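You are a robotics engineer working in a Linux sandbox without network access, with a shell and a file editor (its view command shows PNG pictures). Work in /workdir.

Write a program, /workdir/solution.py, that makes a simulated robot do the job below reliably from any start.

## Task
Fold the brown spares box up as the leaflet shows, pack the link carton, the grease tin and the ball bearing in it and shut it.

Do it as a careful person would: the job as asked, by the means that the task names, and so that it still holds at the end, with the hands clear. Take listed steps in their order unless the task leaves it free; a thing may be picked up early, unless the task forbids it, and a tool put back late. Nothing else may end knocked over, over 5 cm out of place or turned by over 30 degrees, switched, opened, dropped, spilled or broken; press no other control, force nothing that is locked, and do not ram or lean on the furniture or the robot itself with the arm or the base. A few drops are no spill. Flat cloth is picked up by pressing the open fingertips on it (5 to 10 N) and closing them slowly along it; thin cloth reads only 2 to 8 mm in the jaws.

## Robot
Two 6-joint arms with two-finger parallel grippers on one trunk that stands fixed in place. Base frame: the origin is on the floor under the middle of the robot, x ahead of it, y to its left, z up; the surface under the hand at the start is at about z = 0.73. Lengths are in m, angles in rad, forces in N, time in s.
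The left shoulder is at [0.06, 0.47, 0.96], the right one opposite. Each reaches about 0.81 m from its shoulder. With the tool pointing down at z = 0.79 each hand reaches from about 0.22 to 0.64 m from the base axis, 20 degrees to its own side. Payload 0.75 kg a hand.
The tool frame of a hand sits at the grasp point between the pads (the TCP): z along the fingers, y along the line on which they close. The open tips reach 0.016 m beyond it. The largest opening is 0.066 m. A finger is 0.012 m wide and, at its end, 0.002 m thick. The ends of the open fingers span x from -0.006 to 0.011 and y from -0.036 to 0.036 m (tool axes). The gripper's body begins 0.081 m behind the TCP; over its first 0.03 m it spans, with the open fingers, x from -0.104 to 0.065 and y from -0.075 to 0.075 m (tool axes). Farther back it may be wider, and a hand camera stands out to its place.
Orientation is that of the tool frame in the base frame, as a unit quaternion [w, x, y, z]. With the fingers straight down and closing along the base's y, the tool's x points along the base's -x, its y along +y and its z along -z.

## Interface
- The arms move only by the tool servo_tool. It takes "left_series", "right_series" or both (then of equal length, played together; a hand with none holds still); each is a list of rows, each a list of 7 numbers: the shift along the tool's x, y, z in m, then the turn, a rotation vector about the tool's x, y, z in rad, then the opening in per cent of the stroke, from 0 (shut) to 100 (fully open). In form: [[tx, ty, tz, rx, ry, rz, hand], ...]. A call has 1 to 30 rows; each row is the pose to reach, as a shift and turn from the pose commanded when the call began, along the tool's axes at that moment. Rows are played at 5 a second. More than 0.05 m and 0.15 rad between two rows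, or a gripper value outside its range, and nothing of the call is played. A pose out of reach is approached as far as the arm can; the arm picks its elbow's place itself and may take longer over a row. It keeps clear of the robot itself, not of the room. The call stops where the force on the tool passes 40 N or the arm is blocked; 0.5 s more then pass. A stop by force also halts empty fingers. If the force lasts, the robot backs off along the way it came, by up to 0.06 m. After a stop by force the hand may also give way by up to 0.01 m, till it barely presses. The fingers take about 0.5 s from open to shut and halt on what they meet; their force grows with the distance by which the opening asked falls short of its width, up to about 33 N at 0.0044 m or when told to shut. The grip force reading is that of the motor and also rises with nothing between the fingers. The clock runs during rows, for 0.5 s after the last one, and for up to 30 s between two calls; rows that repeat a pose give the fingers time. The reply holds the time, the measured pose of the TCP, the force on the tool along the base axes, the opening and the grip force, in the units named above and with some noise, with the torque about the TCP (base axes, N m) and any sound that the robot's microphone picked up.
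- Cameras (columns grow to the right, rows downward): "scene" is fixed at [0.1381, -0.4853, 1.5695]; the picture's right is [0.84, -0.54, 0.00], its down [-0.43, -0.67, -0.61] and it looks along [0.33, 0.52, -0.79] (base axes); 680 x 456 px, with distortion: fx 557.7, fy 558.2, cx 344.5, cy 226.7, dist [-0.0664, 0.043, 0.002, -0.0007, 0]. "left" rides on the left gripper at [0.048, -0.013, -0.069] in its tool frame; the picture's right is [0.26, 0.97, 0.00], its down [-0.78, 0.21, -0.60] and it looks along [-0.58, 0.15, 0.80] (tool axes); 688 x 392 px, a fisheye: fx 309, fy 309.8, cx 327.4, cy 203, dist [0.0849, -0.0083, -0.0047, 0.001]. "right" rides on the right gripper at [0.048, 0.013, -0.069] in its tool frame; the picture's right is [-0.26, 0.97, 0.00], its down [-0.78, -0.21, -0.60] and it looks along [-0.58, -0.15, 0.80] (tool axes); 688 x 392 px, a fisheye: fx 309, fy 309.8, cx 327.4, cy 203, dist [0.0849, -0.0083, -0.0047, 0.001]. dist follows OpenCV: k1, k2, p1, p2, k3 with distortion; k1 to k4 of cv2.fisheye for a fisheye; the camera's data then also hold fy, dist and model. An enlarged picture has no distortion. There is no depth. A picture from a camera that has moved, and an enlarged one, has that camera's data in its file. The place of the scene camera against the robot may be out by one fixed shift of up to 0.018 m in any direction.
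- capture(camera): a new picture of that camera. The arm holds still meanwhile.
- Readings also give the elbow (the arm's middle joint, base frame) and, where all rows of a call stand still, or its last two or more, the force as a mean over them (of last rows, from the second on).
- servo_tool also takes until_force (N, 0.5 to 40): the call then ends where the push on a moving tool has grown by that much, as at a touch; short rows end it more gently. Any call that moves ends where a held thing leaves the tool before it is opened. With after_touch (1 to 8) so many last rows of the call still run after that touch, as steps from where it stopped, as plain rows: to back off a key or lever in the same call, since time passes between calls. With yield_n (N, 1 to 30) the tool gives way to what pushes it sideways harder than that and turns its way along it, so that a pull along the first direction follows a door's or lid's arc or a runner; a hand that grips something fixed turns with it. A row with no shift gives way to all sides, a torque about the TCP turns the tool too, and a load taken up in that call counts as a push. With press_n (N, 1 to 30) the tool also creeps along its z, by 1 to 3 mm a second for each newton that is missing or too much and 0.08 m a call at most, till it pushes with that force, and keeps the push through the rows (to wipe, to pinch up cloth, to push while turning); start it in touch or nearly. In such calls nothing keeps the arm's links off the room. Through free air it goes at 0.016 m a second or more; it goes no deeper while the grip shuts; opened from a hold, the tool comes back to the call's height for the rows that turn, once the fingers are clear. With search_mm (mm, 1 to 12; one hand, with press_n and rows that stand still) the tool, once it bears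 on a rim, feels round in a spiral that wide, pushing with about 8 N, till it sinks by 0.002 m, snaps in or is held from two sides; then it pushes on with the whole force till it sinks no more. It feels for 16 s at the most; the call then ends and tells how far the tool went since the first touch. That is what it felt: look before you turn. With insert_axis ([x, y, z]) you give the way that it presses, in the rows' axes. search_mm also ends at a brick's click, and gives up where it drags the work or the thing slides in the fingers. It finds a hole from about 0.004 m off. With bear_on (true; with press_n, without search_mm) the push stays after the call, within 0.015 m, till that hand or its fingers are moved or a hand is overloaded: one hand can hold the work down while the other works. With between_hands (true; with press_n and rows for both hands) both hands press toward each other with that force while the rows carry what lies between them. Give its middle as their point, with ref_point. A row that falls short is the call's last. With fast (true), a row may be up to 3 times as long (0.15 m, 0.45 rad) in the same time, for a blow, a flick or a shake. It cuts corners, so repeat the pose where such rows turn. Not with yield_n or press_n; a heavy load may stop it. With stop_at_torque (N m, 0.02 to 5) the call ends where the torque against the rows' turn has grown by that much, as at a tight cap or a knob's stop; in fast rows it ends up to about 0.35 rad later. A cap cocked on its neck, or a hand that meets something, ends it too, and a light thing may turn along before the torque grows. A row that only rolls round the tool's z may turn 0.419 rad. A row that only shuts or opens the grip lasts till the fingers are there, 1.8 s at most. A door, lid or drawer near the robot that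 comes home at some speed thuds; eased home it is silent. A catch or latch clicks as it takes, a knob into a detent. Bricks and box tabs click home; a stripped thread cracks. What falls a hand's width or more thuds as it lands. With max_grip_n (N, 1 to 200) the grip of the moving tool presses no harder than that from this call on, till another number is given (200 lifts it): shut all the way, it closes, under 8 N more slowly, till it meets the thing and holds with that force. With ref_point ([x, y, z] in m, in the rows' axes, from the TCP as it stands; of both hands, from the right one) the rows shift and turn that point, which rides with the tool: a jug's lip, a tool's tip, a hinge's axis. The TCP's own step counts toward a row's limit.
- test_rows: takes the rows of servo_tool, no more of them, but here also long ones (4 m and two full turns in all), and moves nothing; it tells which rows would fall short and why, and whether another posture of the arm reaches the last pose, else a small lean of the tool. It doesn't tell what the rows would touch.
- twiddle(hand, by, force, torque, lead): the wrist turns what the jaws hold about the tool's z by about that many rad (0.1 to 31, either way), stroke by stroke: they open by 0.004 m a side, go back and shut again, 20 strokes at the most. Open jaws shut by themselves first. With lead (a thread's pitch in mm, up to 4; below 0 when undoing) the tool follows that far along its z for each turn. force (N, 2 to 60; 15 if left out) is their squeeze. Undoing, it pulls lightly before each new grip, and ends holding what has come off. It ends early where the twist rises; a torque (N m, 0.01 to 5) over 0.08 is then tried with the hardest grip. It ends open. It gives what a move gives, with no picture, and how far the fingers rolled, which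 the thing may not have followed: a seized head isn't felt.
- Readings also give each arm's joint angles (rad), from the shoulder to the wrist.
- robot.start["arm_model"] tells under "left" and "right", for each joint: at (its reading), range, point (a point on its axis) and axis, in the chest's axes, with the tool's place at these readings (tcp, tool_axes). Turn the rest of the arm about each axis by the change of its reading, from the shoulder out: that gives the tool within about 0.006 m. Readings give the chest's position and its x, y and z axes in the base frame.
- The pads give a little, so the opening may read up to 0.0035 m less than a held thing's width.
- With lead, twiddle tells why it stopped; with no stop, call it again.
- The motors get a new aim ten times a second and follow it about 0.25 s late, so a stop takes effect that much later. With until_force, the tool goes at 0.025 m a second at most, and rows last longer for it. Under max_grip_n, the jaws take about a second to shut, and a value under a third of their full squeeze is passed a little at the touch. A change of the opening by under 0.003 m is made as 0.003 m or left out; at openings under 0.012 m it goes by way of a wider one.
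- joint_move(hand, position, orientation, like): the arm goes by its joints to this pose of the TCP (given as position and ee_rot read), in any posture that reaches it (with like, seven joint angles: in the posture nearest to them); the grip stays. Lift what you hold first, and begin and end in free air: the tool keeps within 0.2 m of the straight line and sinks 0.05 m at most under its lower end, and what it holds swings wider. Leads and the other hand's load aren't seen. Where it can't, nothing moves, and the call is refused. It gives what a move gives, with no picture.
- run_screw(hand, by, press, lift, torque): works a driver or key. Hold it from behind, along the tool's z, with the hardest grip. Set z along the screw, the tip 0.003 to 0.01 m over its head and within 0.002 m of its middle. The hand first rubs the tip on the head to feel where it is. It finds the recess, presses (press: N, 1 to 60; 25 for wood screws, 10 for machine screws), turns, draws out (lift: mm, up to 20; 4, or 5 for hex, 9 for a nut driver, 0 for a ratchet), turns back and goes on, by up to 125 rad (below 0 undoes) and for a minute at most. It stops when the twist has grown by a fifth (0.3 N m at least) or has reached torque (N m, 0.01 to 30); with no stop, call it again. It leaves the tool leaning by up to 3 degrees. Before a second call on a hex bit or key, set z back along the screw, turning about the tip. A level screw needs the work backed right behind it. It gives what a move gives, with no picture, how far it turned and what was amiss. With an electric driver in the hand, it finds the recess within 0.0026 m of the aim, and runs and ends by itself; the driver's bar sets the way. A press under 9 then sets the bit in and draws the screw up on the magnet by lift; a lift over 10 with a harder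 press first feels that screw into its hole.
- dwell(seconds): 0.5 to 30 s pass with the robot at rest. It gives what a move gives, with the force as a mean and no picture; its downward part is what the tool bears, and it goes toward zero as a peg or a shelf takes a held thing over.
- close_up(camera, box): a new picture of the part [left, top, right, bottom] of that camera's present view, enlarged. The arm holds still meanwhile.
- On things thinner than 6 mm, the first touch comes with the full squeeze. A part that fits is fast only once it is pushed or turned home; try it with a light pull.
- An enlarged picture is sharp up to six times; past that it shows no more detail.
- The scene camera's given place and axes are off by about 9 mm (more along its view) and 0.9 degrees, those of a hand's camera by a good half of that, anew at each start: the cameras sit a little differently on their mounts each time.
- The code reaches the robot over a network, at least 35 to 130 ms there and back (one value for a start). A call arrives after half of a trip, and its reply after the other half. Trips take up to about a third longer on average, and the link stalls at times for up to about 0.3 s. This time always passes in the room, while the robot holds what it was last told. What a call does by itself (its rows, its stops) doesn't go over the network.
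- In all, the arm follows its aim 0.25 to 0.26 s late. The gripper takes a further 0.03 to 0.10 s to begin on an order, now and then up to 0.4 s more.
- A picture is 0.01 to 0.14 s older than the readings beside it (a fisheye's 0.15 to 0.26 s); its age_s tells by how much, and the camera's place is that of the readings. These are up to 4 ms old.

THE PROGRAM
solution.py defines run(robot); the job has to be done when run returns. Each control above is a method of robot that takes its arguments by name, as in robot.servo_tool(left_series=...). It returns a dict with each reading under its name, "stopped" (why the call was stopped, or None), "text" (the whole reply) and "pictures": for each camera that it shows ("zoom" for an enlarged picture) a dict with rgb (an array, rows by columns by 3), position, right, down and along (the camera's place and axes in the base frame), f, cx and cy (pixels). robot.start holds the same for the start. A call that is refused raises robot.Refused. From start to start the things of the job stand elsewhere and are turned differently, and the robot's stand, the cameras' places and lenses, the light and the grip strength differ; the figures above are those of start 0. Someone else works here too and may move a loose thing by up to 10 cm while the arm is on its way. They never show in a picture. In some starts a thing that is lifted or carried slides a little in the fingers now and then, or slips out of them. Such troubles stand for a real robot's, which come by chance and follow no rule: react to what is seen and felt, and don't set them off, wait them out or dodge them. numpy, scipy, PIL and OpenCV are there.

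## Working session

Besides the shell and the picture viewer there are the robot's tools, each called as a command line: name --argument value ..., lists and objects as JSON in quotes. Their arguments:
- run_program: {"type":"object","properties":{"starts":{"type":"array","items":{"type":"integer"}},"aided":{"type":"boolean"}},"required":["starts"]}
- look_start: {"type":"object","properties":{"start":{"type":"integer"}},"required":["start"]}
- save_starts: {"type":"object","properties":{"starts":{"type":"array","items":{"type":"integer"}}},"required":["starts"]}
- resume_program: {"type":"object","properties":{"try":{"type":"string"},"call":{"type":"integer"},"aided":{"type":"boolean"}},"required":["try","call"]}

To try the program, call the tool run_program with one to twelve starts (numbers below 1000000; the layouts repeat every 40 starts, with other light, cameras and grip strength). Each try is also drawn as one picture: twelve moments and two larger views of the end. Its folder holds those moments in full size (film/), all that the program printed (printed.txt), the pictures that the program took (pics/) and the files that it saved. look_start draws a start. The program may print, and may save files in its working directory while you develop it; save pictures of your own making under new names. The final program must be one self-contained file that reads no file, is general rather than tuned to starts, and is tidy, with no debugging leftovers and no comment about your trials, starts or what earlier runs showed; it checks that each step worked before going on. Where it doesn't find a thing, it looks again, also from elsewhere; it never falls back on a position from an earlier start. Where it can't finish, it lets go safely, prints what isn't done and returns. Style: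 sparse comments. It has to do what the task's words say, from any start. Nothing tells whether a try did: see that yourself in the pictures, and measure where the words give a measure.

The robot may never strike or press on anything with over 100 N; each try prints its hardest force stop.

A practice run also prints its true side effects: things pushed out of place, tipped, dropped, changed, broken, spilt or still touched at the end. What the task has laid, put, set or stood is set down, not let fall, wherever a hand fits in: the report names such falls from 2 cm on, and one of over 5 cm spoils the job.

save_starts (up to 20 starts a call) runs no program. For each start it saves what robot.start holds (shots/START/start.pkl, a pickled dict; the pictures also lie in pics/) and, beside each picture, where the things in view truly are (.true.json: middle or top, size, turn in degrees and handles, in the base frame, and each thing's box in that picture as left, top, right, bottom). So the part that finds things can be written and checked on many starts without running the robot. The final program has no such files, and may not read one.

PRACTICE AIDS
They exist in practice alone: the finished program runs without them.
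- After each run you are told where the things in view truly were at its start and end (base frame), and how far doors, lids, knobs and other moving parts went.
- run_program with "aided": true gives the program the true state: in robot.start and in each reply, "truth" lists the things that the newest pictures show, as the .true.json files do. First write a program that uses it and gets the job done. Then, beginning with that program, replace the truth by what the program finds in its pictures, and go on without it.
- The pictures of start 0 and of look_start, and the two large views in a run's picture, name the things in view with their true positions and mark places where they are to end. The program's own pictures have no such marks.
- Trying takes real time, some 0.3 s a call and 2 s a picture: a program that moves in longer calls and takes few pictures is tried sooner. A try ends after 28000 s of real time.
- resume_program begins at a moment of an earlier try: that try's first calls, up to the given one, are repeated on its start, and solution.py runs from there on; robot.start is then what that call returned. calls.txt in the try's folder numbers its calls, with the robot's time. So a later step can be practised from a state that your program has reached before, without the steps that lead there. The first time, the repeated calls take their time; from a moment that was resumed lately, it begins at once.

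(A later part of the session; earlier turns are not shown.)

```bash
cd /workdir; ls; ls dev; wc -l dev/*.py; ls runs | tail -12
```

```text
__pycache__
an.py
cm.py
dev
fit_finger.py
fit_outline.py
kt.py
mk.sh
mont.py
pics
runs
shots
solution.py
start0
t1.py
t2.py
t3.py
t4.py
t5.py
t6.py
t7.py
calib.py
core.py
eyes.py
job.py
kin.py
lab.py
lid.py
main.py
model.py
moves.py
old
pack.py
rig.py
vision.py
x.py
  122 dev/calib.py
  116 dev/core.py
   42 dev/eyes.py
  145 dev/job.py
   48 dev/kin.py
  118 dev/lab.py
   87 dev/lid.py
  178 dev/main.py
   79 dev/model.py
  156 dev/moves.py
  104 dev/pack.py
  140 dev/rig.py
  196 dev/vision.py
    2 dev/x.py
 1533 total
062_start12
063_start12
064_start12
065_start12
065_start2
065_start25
065_start33
066_start25
067_start12
067_start2
067_start25
067_start33
```

```bash
cd /workdir/dev; cat core.py model.py kin.py
```

```text
import heapq
import re

import numpy as np
import cv2
from scipy.spatial import ConvexHull
from scipy.spatial.transform import Rotation as Rot

UP = np.array([0.0, 0.0, 1.0])
TIP = 0.016


def unit(v):
    v = np.asarray(v, float)
    return v / np.linalg.norm(v)


def frame(R=None, p=(0, 0, 0)):
    T = np.eye(4)
    if R is not None:
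        T[:3, :3] = R
    T[:3, 3] = p
    return T


def rot(axis, deg):
    return Rot.from_rotvec(unit(axis) * np.radians(deg)).as_matrix()


def inv(T):
    return frame(T[:3, :3].T, -T[:3, :3].T @ T[:3, 3])


def apply(T, pts):
    return np.asarray(pts, float) @ T[:3, :3].T + T[:3, 3]


def rotvec(R):
    return Rot.from_matrix(R).as_rotvec()


def axes(z, y):
    """Tool axes with the fingers along z, closing as nearly as possible along y."""
    z = unit(z)
    y = unit(np.asarray(y, float) - z * np.dot(y, z))
    return np.column_stack([np.cross(y, z), y, z])


def blend(A, B, s):
    R = A[:3, :3] @ Rot.from_rotvec(s * rotvec(A[:3, :3].T @ B[:3, :3])).as_matrix()
    return frame(R, (1 - s) * A[:3, 3] + s * B[:3, 3])


def planar(x, y, yaw, z=0.73):
    return frame(rot(UP, yaw), (x, y, z))


def read_pose(reply, hand):
    w, x, y, z = reply[hand + '_ee_rot']
    return frame(Rot.from_quat([x, y, z, w]).as_matrix(), reply[hand + '_position'])


class Camera:
    def __init__(self, pic):
        self.rgb = pic['rgb']
        R = np.column_stack([pic['right'], pic['down'], pic['along']]).astype(float)
        self.T = frame(Rot.from_matrix(R).as_matrix(), pic['position'])
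        self.f = np.array([pic['f'], pic.get('fy', pic['f'])], float)
        self.c = np.array([pic['cx'], pic['cy']], float)
        self.model = pic.get('model')
        self.dist = np.array(pic.get('dist', []), float)

    def pixels(self, P):
        """Pixels of points given in the camera's axes."""
        P = np.asarray(P, float)
        x, y, z = P[..., 0], P[..., 1], P[..., 2]
        k = self.dist
        if self.model == 'fisheye':
            r = np.maximum(np.hypot(x, y), 1e-9)
            t = np.minimum(np.arctan2(r, z), 1.55)
            s = t * (1 + t**2 * (k[0] + t**2 * (k[1] + t**2 * (k[2] + t**2 * k[3])))) / r
            u, v = x * s, y * s
        else:
            z = np.maximum(z, 1e-3)
            u, v = x / z, y / z
            if len(k):
                r2 = np.minimum(u * u + v * v, 2.0)
                s = 1 + r2 * (k[0] + r2 * (k[1] + r2 * k[4]))
                u, v = (u * s + 2 * k[2] * u * v + k[3] * (r2 + 2 * u * u),
                        v * s + k[2] * (r2 + 2 * v * v) + 2 * k[3] * u * v)
        return np.stack([u, v], -1) * self.f + self.c

    def project(self, P):
        return self.pixels(apply(inv(self.T), P))

    def rays(self, px):
        """Unit rays in the base frame through these pixels."""
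        px = np.asarray(px, float).reshape(-1, 2)
        n = (px - self.c) / self.f
        if self.model == 'fisheye':
            k = self.dist
            r = np.maximum(np.linalg.norm(n, axis=1), 1e-9)
            t = r.copy()
            for _ in range(12):
                t = r / (1 + t**2 * (k[0] + t**2 * (k[1] + t**2 * (k[2] + t**2 * k[3]))))
            d = np.column_stack([n * (np.sin(t) / r)[:, None], np.cos(t)])
        else:
            if len(self.dist):
                n = cv2.undistortPoints(n[:, None], np.eye(3), self.dist)[:, 0]
            d = np.column_stack([n, np.ones(len(n))])
            d /= np.linalg.norm(d, axis=1)[:, None]
        return d @ self.T[:3, :3].T

    def on_plane(self, px, z):
        d = self.rays(px)
        return self.T[:3, 3] + d * ((z - self.T[2, 3]) / np.minimum(d[:, 2], -1e-6))[:, None]
TABLE = 0.73
CARD = 3.0


def card_panels():
    """Panels of the blank in mm: parent, hinge point, hinge axis, outline, and which of its edges are cut."""
    P = {
        'base': (None, (0, 0), (1, 0), [(-81.5, -86.6), (81.5, -86.6), (81.5, 86.6), (-81.5, 86.6)], []),
        'front': ('base', (0, -86.6), (-1, 0), [(-82, -136.6), (82, -136.6), (82, -86.6), (-82, -86.6)], [1, 3]),
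        'top': ('front', (0, -136.6), (-1, 0), [(-78.5, -143.3), (78.5, -143.3), (78.5, -136.6), (-78.5, -136.6)], []),
        'inner': ('top', (0, -143.3), (-1, 0),
                  [(-75.7, -190), (-62, -190), (-60, -192.9), (-29, -192.9), (-27, -190), (27, -190), (29, -192.9),
                   (60, -192.9), (62, -190), (75.7, -190), (78.3, -143.3), (-78.3, -143.3)], [2, 4, 6, 9, 11]),
        'back': ('base', (0, 86.6), (1, 0), [(-81.5, 86.6), (81.5, 86.6), (81.5, 136.7), (-81.5, 136.7)], [1, 3]),
        'lid': ('back', (0, 136.7), (1, 0), [(-77, 136.7), (77, 136.7), (77, 300), (-77, 300)], []),
        'flap': ('lid', (0, 300), (1, 0), [(-71.5, 300), (71.5, 300), (60.3, 340), (-60.3, 340)], [1, 2, 3]),
    }
    half = {
        'side': ('base', (81.5, 0), (0, -1), [(81.5, -83.2), (131.6, -83.2), (131.6, 83.2), (81.5, 83.2)], [1]),
        'fear': ('side', (0, -83.2), (-1, 0), [(83.5, -141.8), (119.5, -141.8), (129.6, -121), (129.6, -83.2), (83.5, -83.2)], [0, 1, 2]),
        'bear': ('side', (0, 83.2), (1, 0), [(84.5, 83.2), (129.5, 83.2), (129.5, 120.7), (119.5, 141.1), (84.5, 141.1)], [1, 2, 3]),
        'wing': ('lid', (77, 0), (0, -1), [(77, 142.6), (89.9, 147.5), (101.7, 159.6), (109.9, 172.2), (118.6, 189.4),
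                                           (118.6, 276), (77, 292.3)], [0, 1, 2, 3, 4, 5]),
    }
    for name, (parent, at, axis, outline, cut) in half.items():
        for s in '+-':
            k = 1 if s == '+' else -1
            P[name + s] = (parent + s if parent in half else parent, (k * at[0], at[1]), (axis[0], k * axis[1]),
                           [(k * x, y) for x, y in outline], cut)
    return P


PANELS = card_panels()
SLOTS = [[(k * 26.3, -81.2), (k * 63, -81.2), (k * 63, -76.4), (k * 26.3, -76.4)] for k in (1, -1)]


def panel_frames(angles):
    """For each panel, the transform from its place in the flat blank to the box frame (m)."""
    F = {}
    for name, (parent, at, axis, _, _) in PANELS.items():
        if parent is None:
            F[name] = np.eye(4)
            continue
        a = angles.get(name, 0.0)
        if a:
            p = np.array([*at, CARD / 2]) / 1000
            R = rot([*axis, 0], a)
            F[name] = F[parent] @ frame(R, p - R @ p)
        else:
            F[name] = F[parent]
    return F


def on_panel(name, x, y, angles, z=CARD / 2):
    return apply(panel_frames(angles)[name], np.array([x, y, z]) / 1000)


def edge_samples(spacing=6.0):
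    """Points along the cut edges: panel name, place and outward normal in the flat blank."""
    out = []
    loops = [(n, p[3], p[4], 1) for n, p in PANELS.items()] + [('base', s, [0, 1, 2, 3], -1) for s in SLOTS]
    for name, outline, cut, sense in loops:
        V = np.array(outline, float)
        area = np.sum(V[:, 0] * np.roll(V[:, 1], -1) - V[:, 1] * np.roll(V[:, 0], -1))
        for i in cut:
            a, b = V[i], V[(i + 1) % len(V)]
            length = np.linalg.norm(b - a)
            n = np.array([b[1] - a[1], a[0] - b[0]]) / length * np.sign(area) * sense
            m = max(1, int(round(length / spacing)))
            out += [(name, a + (b - a) * (k + 0.5) / m, n, sense < 0) for k in range(m)]
    return (np.array([o[0] for o in out]), np.array([o[1] for o in out]), np.array([o[2] for o in out]),
            np.array([o[3] for o in out]))


CARTON, TIN, BEARING = 'link carton', 'grease tin', 'ball bearing'
HEIGHT = 0.018
THINGS = {TIN: dict(size=(0.052, 0.052), grip=16, spot=(-34, -22)),
          BEARING: dict(size=(0.047, 0.047), grip=20, spot=(35, -23)),
          CARTON: dict(size=(0.072, 0.042), grip=8, spot=(0, 38))}
class Chain:
    """One arm's six joints, from the robot's own description."""

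    def __init__(self, start, hand):
        m = start['arm_model'][hand]
        self.used = [i for i, a in enumerate(m['axis']) if np.any(a)]
        chest = frame(np.array(start['chest axes'], float).T, start['chest position'])
        self.at = np.array(m['at'])[self.used]
        self.range = np.array(m['range'])[self.used]
        self.point = apply(chest, np.array(m['point'])[self.used])
        self.axis = np.array([unit(chest[:3, :3] @ m['axis'][i]) for i in self.used])
        self.tool = chest @ frame(Rot.from_matrix(np.array(m['tool_axes']).T).as_matrix(), m['tcp'])
        self.shoulder = self.point[1]

    def forward(self, q):
        """Tool pose, and each joint's point and axis."""
        T = np.eye(4)
        points, dirs = np.zeros((2, 6, 3))
        for i in range(6):
            points[i], dirs[i] = T[:3, :3] @ self.point[i] + T[:3, 3], T[:3, :3] @ self.axis[i]
            R = cv2.Rodrigues(self.axis[i] * (q[i] - self.at[i]))[0]
            T = T @ frame(R, self.point[i] - R @ self.point[i])
        return T @ self.tool, points, dirs

    def jacobian(self, q):
        T, points, dirs = self.forward(q)
        return T, np.vstack([np.cross(dirs, T[:3, 3] - points).T, dirs.T])

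    def weight(self, q):
        """About the torque that the arm's own weight puts on each joint."""
        T, P, D = self.forward(q)
        parts = (((P[1] + P[2]) / 2, 7.8, 1), ((P[2] + P[4]) / 2, 8.8, 3), (0.6 * P[4] + 0.4 * T[:3, 3], 10.8, 5))
        return sum((np.cross(c - P, [0, 0, -w]) * D).sum(1) * (np.arange(6) <= last) for c, w, last in parts)

    def solve(self, goal, q):
        """Joint angles near q for this pose, and what is missing (m, with 0.2 m a radian)."""
        q = np.array(q, float)
        w = np.array([1, 1, 1, 0.2, 0.2, 0.2])
        for _ in range(40):
            T, J = self.jacobian(q)
            e = np.r_[goal[:3, 3] - T[:3, 3], cv2.Rodrigues(goal[:3, :3] @ T[:3, :3].T)[0][:, 0]] * w
            if np.linalg.norm(e) < 2e-4:
                break
            J = J * w[:, None]
            d = np.linalg.solve(J.T @ J + 1e-4 * np.eye(6), J.T @ e)
            q = np.clip(q + d * min(1, 0.3 / np.abs(d).max()), self.range[:, 0] + 0.03, self.range[:, 1] - 0.03)
            q[2] = max(q[2], 0.25)
        return q, np.linalg.norm(e)
```

```bash
cd /workdir/dev; cat rig.py calib.py moves.py eyes.py
```

```text
HANDS = ('left', 'right')
STROKE = 0.066
DOWN = np.array([0.0, 0.0, -1.0])
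STIFFNESS = np.array([68.0, 240.0, 220.0, 60.0, 130.0, 30.0])
SAG = np.array([0, 2.23, 2.5, 10.7, 6.3, 0]) / 1000
PLAY = np.array([4.8, 3.0, 5.7, 2.7, 2.4, 5.4]) / 1000
DRAG = np.array([0, 1.14, 0.7, 0, 0, 0]) / 1000


class Trouble(Exception):
    pass


class Arm:
    """Turns true poses of a hand into the poses that its readings and orders use, and back."""

    def __init__(self, start, hand):
        self.hand = hand
        self.chain = Chain(start, hand)
        self.offset, self.lean, self.trim = np.zeros((3, 6))
        self.mount = MOUNT[hand]
        self.read(start)
        self.resume(start)
        self.grip = self.gap

    def read(self, reply):
        h = self.hand
        self.q = self.chain.solve(read_pose(reply, h), np.array(reply[h + '_joint angles'])[self.chain.used])[0]
        self.gap = reply[h + '_finger_gap']
        self.force = np.array(reply[h + '_force'])

    def resume(self, reply):
        self.cmd, self.goal, self.push, self.adrift = read_pose(reply, self.hand), self.pose(), np.zeros(3), True

    def pose(self):
        return self.chain.forward(self.q + self.offset)[0]

    def orders(self, rows):
        """For rows of true pose, opening and push: what to ask of the soft joints, with a lead for their sag and friction."""
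        out, lean = [], self.lean
        q = last = self.q + self.offset
        for T, gap, push in rows:
            q, miss = self.chain.solve(T, q)
            if miss > 0.004:
                raise Trouble(f'the {self.hand} hand cannot reach {T[:3, 3].round(3)}')
            torque, weight = self.chain.jacobian(q)[1][:3].T @ push, self.chain.weight(q)
            want = q + torque / STIFFNESS
            lean, last = np.clip(lean + (want - last) / 0.002, -1, 1), want
            q_cmd = want - self.offset + self.trim - SAG * weight + lean * (PLAY + DRAG * np.abs(weight - torque))
            out.append(dict(cmd=self.chain.forward(q_cmd)[0], lean=lean, goal=T, grip=gap, push=push))
        return out


class Rig:
    def __init__(self, robot):
        self.robot = robot
        self.arms = {h: Arm(robot.start, h) for h in HANDS}
        self.scene = Camera(robot.start['pictures']['scene'])
        self.scene_pose = self.scene.T
        self.reply = robot.start

    def take(self, reply):
        self.reply = reply
        for arm in self.arms.values():
            arm.read(reply)

    def anchor(self, hand):
        """Gives the present order once more in absolute terms, so that later shifts count from a known pose."""
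        arm = self.arms[hand]
        x, y, z, w = Rot.from_matrix(arm.cmd[:3, :3]).as_quat().tolist()
        self.take(self.robot.joint_move(hand=hand, position=arm.cmd[:3, 3].tolist(), orientation=[w, x, y, z],
                                        like=self.reply[hand + '_joint angles']))
        arm.adrift = False

    def play(self, paths, step=0.025, turn=0.1, hold=0, carrying=False, **options):
        """Moves the hands through equally long lists of (true pose, opening in m, push in N)."""
        rows = {h: [(self.arms[h].goal, self.arms[h].grip, self.arms[h].push)] for h in paths}
        for goals in zip(*paths.values()):
            legs = {h: (rows[h][-1], (T, rows[h][-1][1] if gap is None else gap, np.zeros(3) if push is None else np.array(push, float)))
                    for h, (T, gap, push) in zip(paths, goals)}
            n = max(max(np.linalg.norm(A[:3, 3] - B[:3, 3]) / step, np.linalg.norm(rotvec(A[:3, :3].T @ B[:3, :3])) / turn, 0.1)
                    + np.linalg.norm(f - e) / 6 for (A, _, e), (B, _, f) in legs.values())
            n = int(np.ceil(n - 0.02))
            for h, ((A, a, e), (B, b, f)) in legs.items():
                rows[h] += [(blend(A, B, s), a + (b - a) * s, e + (f - e) * s) for s in np.arange(1, n + 1) / n]
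        rows = {h: r[1:] + r[-1:] * hold for h, r in rows.items()}
        while rows[h]:
            orders = {h: self.arms[h].orders(r)[:30] for h, r in rows.items()}
            series = {}
            for h in paths:
                steps = [(inv(self.arms[h].cmd) @ o['cmd'], o['grip']) for o in orders[h]]
                series[h + '_series'] = [[*D[:3, 3].tolist(), *rotvec(D[:3, :3]).tolist(), float(np.clip(100 * gap / STROKE, 0, 100))]
                                         for D, gap in steps]
            reply = self.robot.servo_tool(**series, **options)
            short = re.search(r'.*out of reach.*', reply['text'])
            stop = reply['stopped'] or (short[0] if short else '')
            row = re.search(r'row (\d+)', stop)
            done = min(int(row[1]), len(orders[h])) if row else len(orders[h])
            self.take(reply)
            for h in paths:
                vars(self.arms[h]).update(orders[h][done - 1])
                if stop:
                    self.arms[h].resume(reply)
            if stop and (carrying or 'left the tool' not in stop):
                raise Trouble(stop)
            rows = {h: r[min(done, len(r) - bool(stop)):] for h, r in rows.items()}

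    def move(self, hand, *goals, gap=None, push=None, **options):
        self.play({hand: [g if isinstance(g, tuple) else (g, gap, push) for g in goals]}, **options)

    def settle(self, hand, T, gap=None, tolerance=0.0015, tries=2, **options):
        """Goes to a pose in free air and takes out what the arm lags."""
        arm = self.arms[hand]
        self.move(hand, T, gap=gap, **options)
        for _ in range(tries):
            if np.linalg.norm(T[:3, 3] - arm.pose()[:3, 3]) < tolerance:
                break
            arm.trim = arm.trim + 0.6 * (arm.chain.solve(T, arm.q)[0] - arm.q - arm.offset)
            self.move(hand, T)

    def hand_picture(self, hand):
        cam = Camera(self.robot.capture(camera=hand)['pictures'][hand])
        arm = self.arms[hand]
        cam.T, cam.hidden = arm.pose() @ arm.mount, finger_shadow(cam, arm.mount, arm.gap)
        return cam

    def scene_picture(self, centre=None, width=None):
        """The scene camera's picture, or the part of it that shows this width round a point."""
        if centre is None:
            cam = Camera(self.robot.capture(camera='scene')['pictures']['scene'])
        else:
            rows, cols = self.scene.rgb.shape[:2]
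            u, v = self.scene.pixels(apply(inv(self.scene_pose), centre))
            w = min(width * self.scene.f[0] / np.linalg.norm(self.scene_pose[:3, 3] - centre), cols) / 2
            h = w * rows / cols
            u, v = np.clip(u, w, cols - w), np.clip(v, h, rows - h)
            box = [int(u - w), int(v - h), int(u + w), int(v + h)]
            cam = Camera(self.robot.close_up(camera='scene', box=box)['pictures']['zoom'])
        cam.T = self.scene_pose
        return cam
PARK = {h: frame(axes(DOWN, [0, 1, 0]), [0.27, 0.52 * k, 1.0]) for h, k in zip(HANDS, (1, -1))}


def yaw_of(T):
    return np.degrees(np.arctan2(T[1, 0], T[0, 0]))


def view_poses(arm, box, count):
    """Reachable poses in free air that show the hand camera much of the blank, with the wrist's angles well spread."""
    rng = np.random.default_rng(0)
    cam = arm.lens
    hidden = finger_shadow(cam, arm.mount, STROKE).astype(np.float32)
    outline = apply(box, np.column_stack([EDGES[1] / 1000, np.zeros(len(EDGES[1]))]))
    body = [[x, y, z] for x in (-0.105, 0.065) for y in (-0.075, 0.075) for z in (-0.08, -0.13)] + [[0, 0, -0.24]]
    found = []
    for _ in range(4000):
        roll = rng.uniform(-1.6, 1.6)
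        R = axes([rng.uniform(-0.5, 0.8), rng.uniform(-0.9, 0.9), -1], [np.sin(roll), np.cos(roll), 0])
        T = frame(R, [rng.uniform(0.25, 0.5), box[1, 3] + rng.uniform(-0.22, 0.3), rng.uniform(0.82, 0.92)])
        P = apply(T, body)
        if (P[:, 0].min() < 0.2 and P[:, 2].min() < 0.88) or P[:, 0].max() > 0.55:
            continue
        if np.linalg.norm(apply(T, [0, 0, -0.2]) - arm.chain.shoulder) > 0.58:
            continue
        uv = cam.pixels(apply(inv(T @ arm.mount), outline))
        if np.sum(in_picture(cam, uv, 25) & (sample(hidden, uv[None])[0] < 0.5)) < 140:
            continue
        q, miss = arm.chain.solve(T, arm.q)
        if miss < 1e-3 and q[4] > 0.55 and abs(q[3]) < 1.0 and abs(q[5]) < 2.3:
            found.append((T, q))
            if len(found) == 50:
                break
    if len(found) < count:
        raise Trouble(f'the {arm.hand} hand finds no good views of the blank')
    Q = np.array([q for _, q in found]) * [2, 1.5, 1, 1.2, 1, 0.6]
    chosen = [int(np.argmin(np.linalg.norm(Q - Q.mean(0), axis=1)))]
    while len(chosen) < count:
        chosen.append(int(np.argmax(np.linalg.norm(Q[:, None] - Q[chosen], axis=2).min(1))))
    return [found[i][0] for i in chosen[:1] + sorted(chosen[1:], key=lambda i: Q[i, 5])]


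def solve_calibration(rig, views, mounts, box):
    """Joint offsets, camera mounts and the blank's place that explain all views of it."""
    views = [v for v in views if v['points'] >= 60]

    def unpack(x):
        parts = {h: (x[3 + 12 * i:9 + 12 * i], mounts[h] @ nudge(x[9 + 12 * i:15 + 12 * i])) for i, h in enumerate(HANDS)}
        return box @ planar(x[0], x[1], np.degrees(x[2]), 0), parts

    def residual(x):
        B, parts = unpack(x)
        out = []
        for v in views:
            offset, mount = parts[v['hand']]
            D = inv(v['T']) @ inv(rig.arms[v['hand']].chain.forward(v['q'] + offset)[0] @ mount) @ B
            out.append(v['weight'] @ np.r_[D[:3, 3], cv2.Rodrigues(D[:3, :3])[0][:, 0]])
        return np.concatenate(out)

    prior = np.r_[0.03, 0.03, 0.05, ([0.025, 0.02, 0.02, 0.05, 0.05, 0.05] + [0.001] * 3 + [0.005] * 3) * 2]
    x = np.zeros(27)
    for scale in (12, 4, 2):
        x, _ = gauss_newton(residual, x, prior, scale, 2)
    B, parts = unpack(x)
    for h, (offset, mount) in parts.items():
        rig.arms[h].offset, rig.arms[h].mount = offset, mount
    for v, r in zip(views, residual(x).reshape(-1, 6)):
        v['miss'] = np.linalg.norm(r)
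    return B


def fit_view(rig, view, box, search):
    arm, cam = rig.arms[view['hand']], view['cam']
    cam.T = arm.chain.forward(view['q'] + arm.offset)[0] @ arm.mount
    hidden = finger_shadow(cam, arm.mount, STROKE)
    if search:
        place, _ = search_blank(cam, box[:2, 3], 0.07, yaw_of(box) + np.arange(-8, 9, 2))
        T, cov, n = fit_flat(cam, inv(cam.T) @ planar(*place), hidden)
    else:
        T, cov, n = fit_flat(cam, inv(cam.T) @ box, hidden, (5, 3, 2))
    if n >= view.get('points', 0) * 0.9:
        view.update(T=T, points=n, miss=np.inf)
        if n:
            view['weight'] = np.linalg.cholesky(np.linalg.inv(2 * cov + np.diag([3e-4] * 3 + [1e-3] * 3) ** 2)).T


def calibrate(rig):
    """Finds the blank and learns from it where the hands and the cameras truly are."""
    rig.play({h: [(PARK[h], STROKE, None)] for h in HANDS}, step=0.035)
    for h in HANDS:
        rig.anchor(h)
    cam = rig.scene_picture()
    place, score = search_blank(cam, (0.42, 0.1), 0.25, range(-40, 41, 2))
    if score < 0.3:
        raise Trouble('the blank is not in view')
    box = planar(*place)
    views, mounts = [], dict(MOUNT)
    for h in HANDS:
        arm = rig.arms[h]
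        arm.lens = Camera(rig.robot.start['pictures'][h])
        fits = []
        for T in view_poses(arm, box, 8):
            rig.move(h, T, step=0.035, turn=0.12, hold=1)
            view = dict(hand=h, cam=rig.hand_picture(h), q=arm.q)
            if not fits or max(f[1] for f in fits) < 0.97:
                fits.append(fit_mount(view['cam'], h, arm.gap))
                arm.mount = mounts[h] = max(fits, key=lambda f: f[1])[0]
            fit_view(rig, view, box, True)
            views.append(view)
        rig.move(h, PARK[h], step=0.035, turn=0.12)
    for _ in range(2):
        box = solve_calibration(rig, views, mounts, box)
        for view in views:
            fit_view(rig, view, box, False)
    box = solve_calibration(rig, views, mounts, box)
    cam = rig.scene_picture(apply(box, [0, 0.07, 0]), 0.7)
    place, _ = search_blank(cam, box[:2, 3], 0.08, yaw_of(box) + np.arange(-4, 5, 2))
    T, _, n = fit_flat(cam, inv(cam.T) @ planar(*place), prior=(0.02, 0.02))
    rig.scene_pose = box @ inv(T)
    for arm in rig.arms.values():
        arm.goal = arm.pose()
    rig.views = [(v['hand'][0], v['points'], round(v['miss'], 1)) for v in views] + [n]
    return box
AX, AY = np.array([1.0, 0.0, 0.0]), np.array([0.0, 1.0, 0.0])
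WRIST, REACH = 0.216, 0.555
FRICTION = 0.42
ACROSS = {'left': AX, 'right': -AX}


def stance(close, tilt=0.0, lean=0.0):
    """Tool axes that close along close, with the hand tilted to its camera's side and then leant toward close."""
    R = axes(DOWN, close)
    return rot(np.cross(UP, close), lean) @ rot(np.cross(UP, R[:, 0]), tilt) @ R


def fingertip(R, k, gap):
    """From the TCP to the middle of finger k's end (0: between the fingers), at the height of its lower corner."""
    return R @ [0.0033, k * gap / 2, TIP] - UP * 0.00485 * abs(R[2, 0])


class Hands(Rig):
    """Moves that are given in mm in the box's frame."""
    holder = None

    def at(self, p, R, k=0, gap=0.0):
        return self.box @ frame(R, np.asarray(p, float) / 1000 - fingertip(R, k, gap))

    def tip(self, hand, k=0):
        T = inv(self.box) @ self.arms[hand].pose()
        return (T[:3, 3] + fingertip(T[:3, :3], k, self.arms[hand].gap)) * 1000

    def force(self, f):
        return self.box[:3, :3] @ np.asarray(f, float)

    def above(self, hand, T, height):
        """A pose raised to this height over the table, and drawn in where the arm would be at full stretch."""
        T = frame(T[:3, :3], [*T[:2, 3], max(TABLE + height, T[2, 3])])
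        d = apply(T, [0, 0, TIP - WRIST]) - self.arms[hand].chain.shoulder
        return frame(p=-unit(d * [1, 1, 0]) * max(np.linalg.norm(d) - 0.595, 0)) @ T

    def travel(self, hand, T, gap=None, height=0.11):
        """Up, across and down to a pose."""
        arm = self.arms[hand]
        if np.linalg.norm(arm.goal[:2, 3] - T[:2, 3]) < 0.012:
            height = 0
        up, over = (self.above(hand, A, height) for A in (arm.goal, T))
        arm.trim = np.zeros(6)
        if arm.adrift:
            self.move(hand, up)
            self.anchor(hand)
        self.move(hand, (up, None, None), (over, gap, None), (T, gap, None), step=0.03, turn=0.12)

    def park(self, *hands):
        for hand in hands:
            if not np.allclose(self.arms[hand].goal, PARK[hand]):
                self.travel(hand, PARK[hand], STROKE, 0.16)

    def press(self, hand, T, force, gap=None):
        """Sets the fingertips down where T expects the surface, and bears on it."""
        arm = self.arms[hand]
        self.travel(hand, frame(p=UP * 0.025) @ T, gap)
        self.settle(hand, frame(p=UP * 0.007) @ T)
        self.move(hand, frame(p=DOWN * 0.002) @ T, step=0.005, hold=1)
        C = frame(T[:3, :3], arm.pose()[:3, 3])
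        if force:
            self.move(hand, C, push=DOWN * force, hold=1)
        return C

    def lift_off(self, hand, by=0.02):
        arm = self.arms[hand]
        C = frame(arm.goal[:3, :3], arm.pose()[:3, 3])
        self.move(hand, C, frame(p=UP * by) @ C, step=0.012)

    def let_go(self):
        """The holding hand leaves the box along its fingers."""
        if self.holder:
            hand, self.holder = self.holder[0], None
            self.lift_off(hand, 0.008)
            self.move(hand, self.arms[hand].goal @ frame(p=[0, 0, -0.03]), step=0.015)

    def shove(self, hand, goal, force):
        """Slides what the fingertips bear on till the hand truly is at the goal."""
        arm, aim = self.arms[hand], goal
        way = (goal - arm.pose())[:3, 3] * [1, 1, 0]
        push = force * (DOWN + FRICTION * way / max(np.linalg.norm(way), 0.012))
        for _ in range(3):
            self.move(hand, aim, push=push, step=0.012, turn=0.04, hold=1)
            miss = (goal - arm.pose())[:3, 3] * [1, 1, 0]
            self.note(f'    shove miss {(miss * 1000).round()} F {arm.force}')
            if np.linalg.norm(miss) < 0.003:
                break
            aim = frame(p=np.clip(miss, -0.015, 0.015)) @ aim

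    def drag(self, goal, spot):
        """Slides the box to a pose under two fingertips."""
        tilt = max(self.least_tilt('left', apply(B, [*np.divide(spot, 1000), 0]), AX, 16) for B in (self.box, goal))
        self.hold('left', spot, stance(AX, tilt), 18, STROKE)
        self.shove('left', goal @ inv(self.holder[2]), 18)
        self.follow()
        self.let_go()

    def least_tilt(self, hand, p, close, least=0):
        d = self.arms[hand].chain.shoulder - p
        return next((t for t in range(least, 44, 2) if np.linalg.norm(d + stance(close, t)[:, 2] * WRIST) < REACH), 44)

    def follow(self):
        hand, _, held = self.holder
        B = self.arms[hand].pose() @ held
        self.box = planar(*B[:2, 3], yaw_of(B))

    def pry(self, hand, close, hinge, out, length, tilt=0, turn=42):
        """Raises a flat panel: one finger bears on the card behind the crease, the other squeezes the edge, and the hand rolls."""
        arm, out = self.arms[hand], np.asarray(out, float)
        k = -int(np.sign(np.dot(close, out)))
        span = min(length + 15, 66) / 1000
        spot = np.r_[hinge, CARD] + (length - span * 1000) * out
        load = DOWN * 18 - self.force(out * 3)

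        def pose(lean, gap, shift=(0, 0, 0)):
            return self.at(spot + shift, stance(close, tilt, k * lean), k, gap)

        self.press(hand, pose(-4.5, span, 6 * out + 2 * UP), 0, span)
        self.move(hand, pose(-4.5, span, 2 * UP), step=0.003, hold=1)
        self.move(hand, pose(-2.2, span), gap=span, push=load, hold=1)
        self.move(hand, pose(-2.2, span - 0.002), gap=0, push=load, hold=4, max_grip_n=12)
        spot, held = self.tip(hand, k), arm.gap
        for leans, pace in (((4, 10, 16), 0.015), ((25, 34, turn), 0.035)):
            if arm.gap * 1000 < length + 3:
                break
            self.move(hand, *[pose(a, held - 0.001 * length * (a / 140) ** 2) for a in leans], gap=0, push=load, turn=pace)
        R = arm.goal[:3, :3]
        T = frame(R, apply(self.box, self.tip(hand, k) / 1000) - fingertip(R, k, STROKE))
        self.move(hand, T, gap=STROKE, push=DOWN * 5, hold=1, max_grip_n=200)
        self.move(hand, T @ frame(p=[0, 0, -0.03]), step=0.012)

    def against(self, name, angles, spot, R, k=0, gap=0.0, level=False):
        """The pose in which finger k (0: both) just touches the outside of a panel, its tip level with a spot of it."""
        F = panel_frames(angles)[name]
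        T = frame(R, apply(F, np.r_[spot, 0] / 1000) - R @ [0.0033, k * gap / 2, TIP])
        V = np.array([finger_hull(gap, side) for side in ([k] if k else [-1, 1])])
        s = np.linspace(0, 1, 40)[:, None, None, None]
        P = apply(inv(F) @ T, (V[:, :4] * (1 - s) + V[:, 4:8] * s).reshape(-1, 3))
        way = -unit(F[:3, 2] * [1, 1, not level])
        hull = ConvexHull(np.array(PANELS[name][3]) / 1000).equations
        faces = np.vstack([np.insert(hull, 2, 0, axis=1), [0, 0, -1, 0]])
        depth = -(P @ faces[:, :3].T + faces[:, 3])
        shift = (depth / np.maximum(faces[:, :3] @ F[:3, :3].T @ way, 1e-6))[depth[:, :-1].min(1) > 0].min(1).max()
        return self.box @ frame(p=shift * way) @ T

    def hold(self, hand, spot, R, force=20, gap=0.0):
        self.press(hand, self.at([*spot, CARD], R), force, gap)
        self.holder = (hand, force, inv(self.arms[hand].pose()) @ self.box)

    def work(self, hand, rows, **options):
        """Moves one hand through rows of (pose, opening, push) while the holding hand bears against the push."""
        other, force, _ = self.holder
        stay = self.arms[other].goal
        self.play({hand: rows, other: [(stay, None, DOWN * force - (0 if f is None else f * [0.7, 0.7, 0])) for _, _, f in rows]}, **options)
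        self.follow()
def watch_pose(arm, target, offset):
    """The pose that shows the hand camera a point from this offset, in the part of the picture above the fingers."""
    offset = np.asarray(offset, float)
    aim = arm.mount[:3, :3] @ [0, -0.27, 0.96]
    R = axes(-offset, np.cross(DOWN, offset)) @ axes(aim, AY).T
    return frame(R, target + offset - R @ arm.mount[:3, 3])


def table_edges(cams):
    """How far the table top reaches toward the robot (x) and to its right (y)."""
    x, y = np.arange(0.2, 0.62, 0.004), np.arange(-0.42, 0.2, 0.004)
    P = np.stack([*np.meshgrid(x, y, indexing='ij'), np.full((len(x), len(y)), TABLE)], -1)
    top = seen = 0
    for cam in cams:
        card, table = card_mask(cam.rgb)
        uv = cam.project(P)
        shown = in_picture(cam, uv) & (sample((cam.hidden | card).astype(np.float32), uv) < 0.5)
        top, seen = top + shown * sample(table.astype(np.float32), uv), seen + shown
    right = np.argmax(top[x > 0.38].sum(0) > 0.3 * seen[x > 0.38].sum(0) + 5)
    near = np.argmax(top[:, right + 3:].sum(1) > 0.6 * seen[:, right + 3:].sum(1) + 5)
    return x[near], y[right]


class Eyes(Hands):
    def watch(self, focus, hands):
        """Pictures of the box from both ends."""
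        target = apply(self.box, [0, focus / 1000, 0.02])
        poses = {h: watch_pose(self.arms[h], target, [-0.085, 0.22 if h == 'left' else -0.22, 0.25]) for h in hands}
        rows = {}
        for h in hands:
            arm = self.arms[h]
            up = self.above(h, arm.goal, 0.13)
            arm.trim = np.zeros(6)
            if arm.adrift:
                self.move(h, up)
                self.anchor(h)
            rows[h] = [(up, None, None), (poses[h], STROKE, None)]
        self.play(rows, step=0.035, turn=0.12, hold=1)
        cams = {h: self.hand_picture(h) for h in hands}
        if len(hands) == 2:
            self.play({h: [(PARK[h], STROKE, None)] for h in hands}, step=0.04, turn=0.12)
        return cams
```

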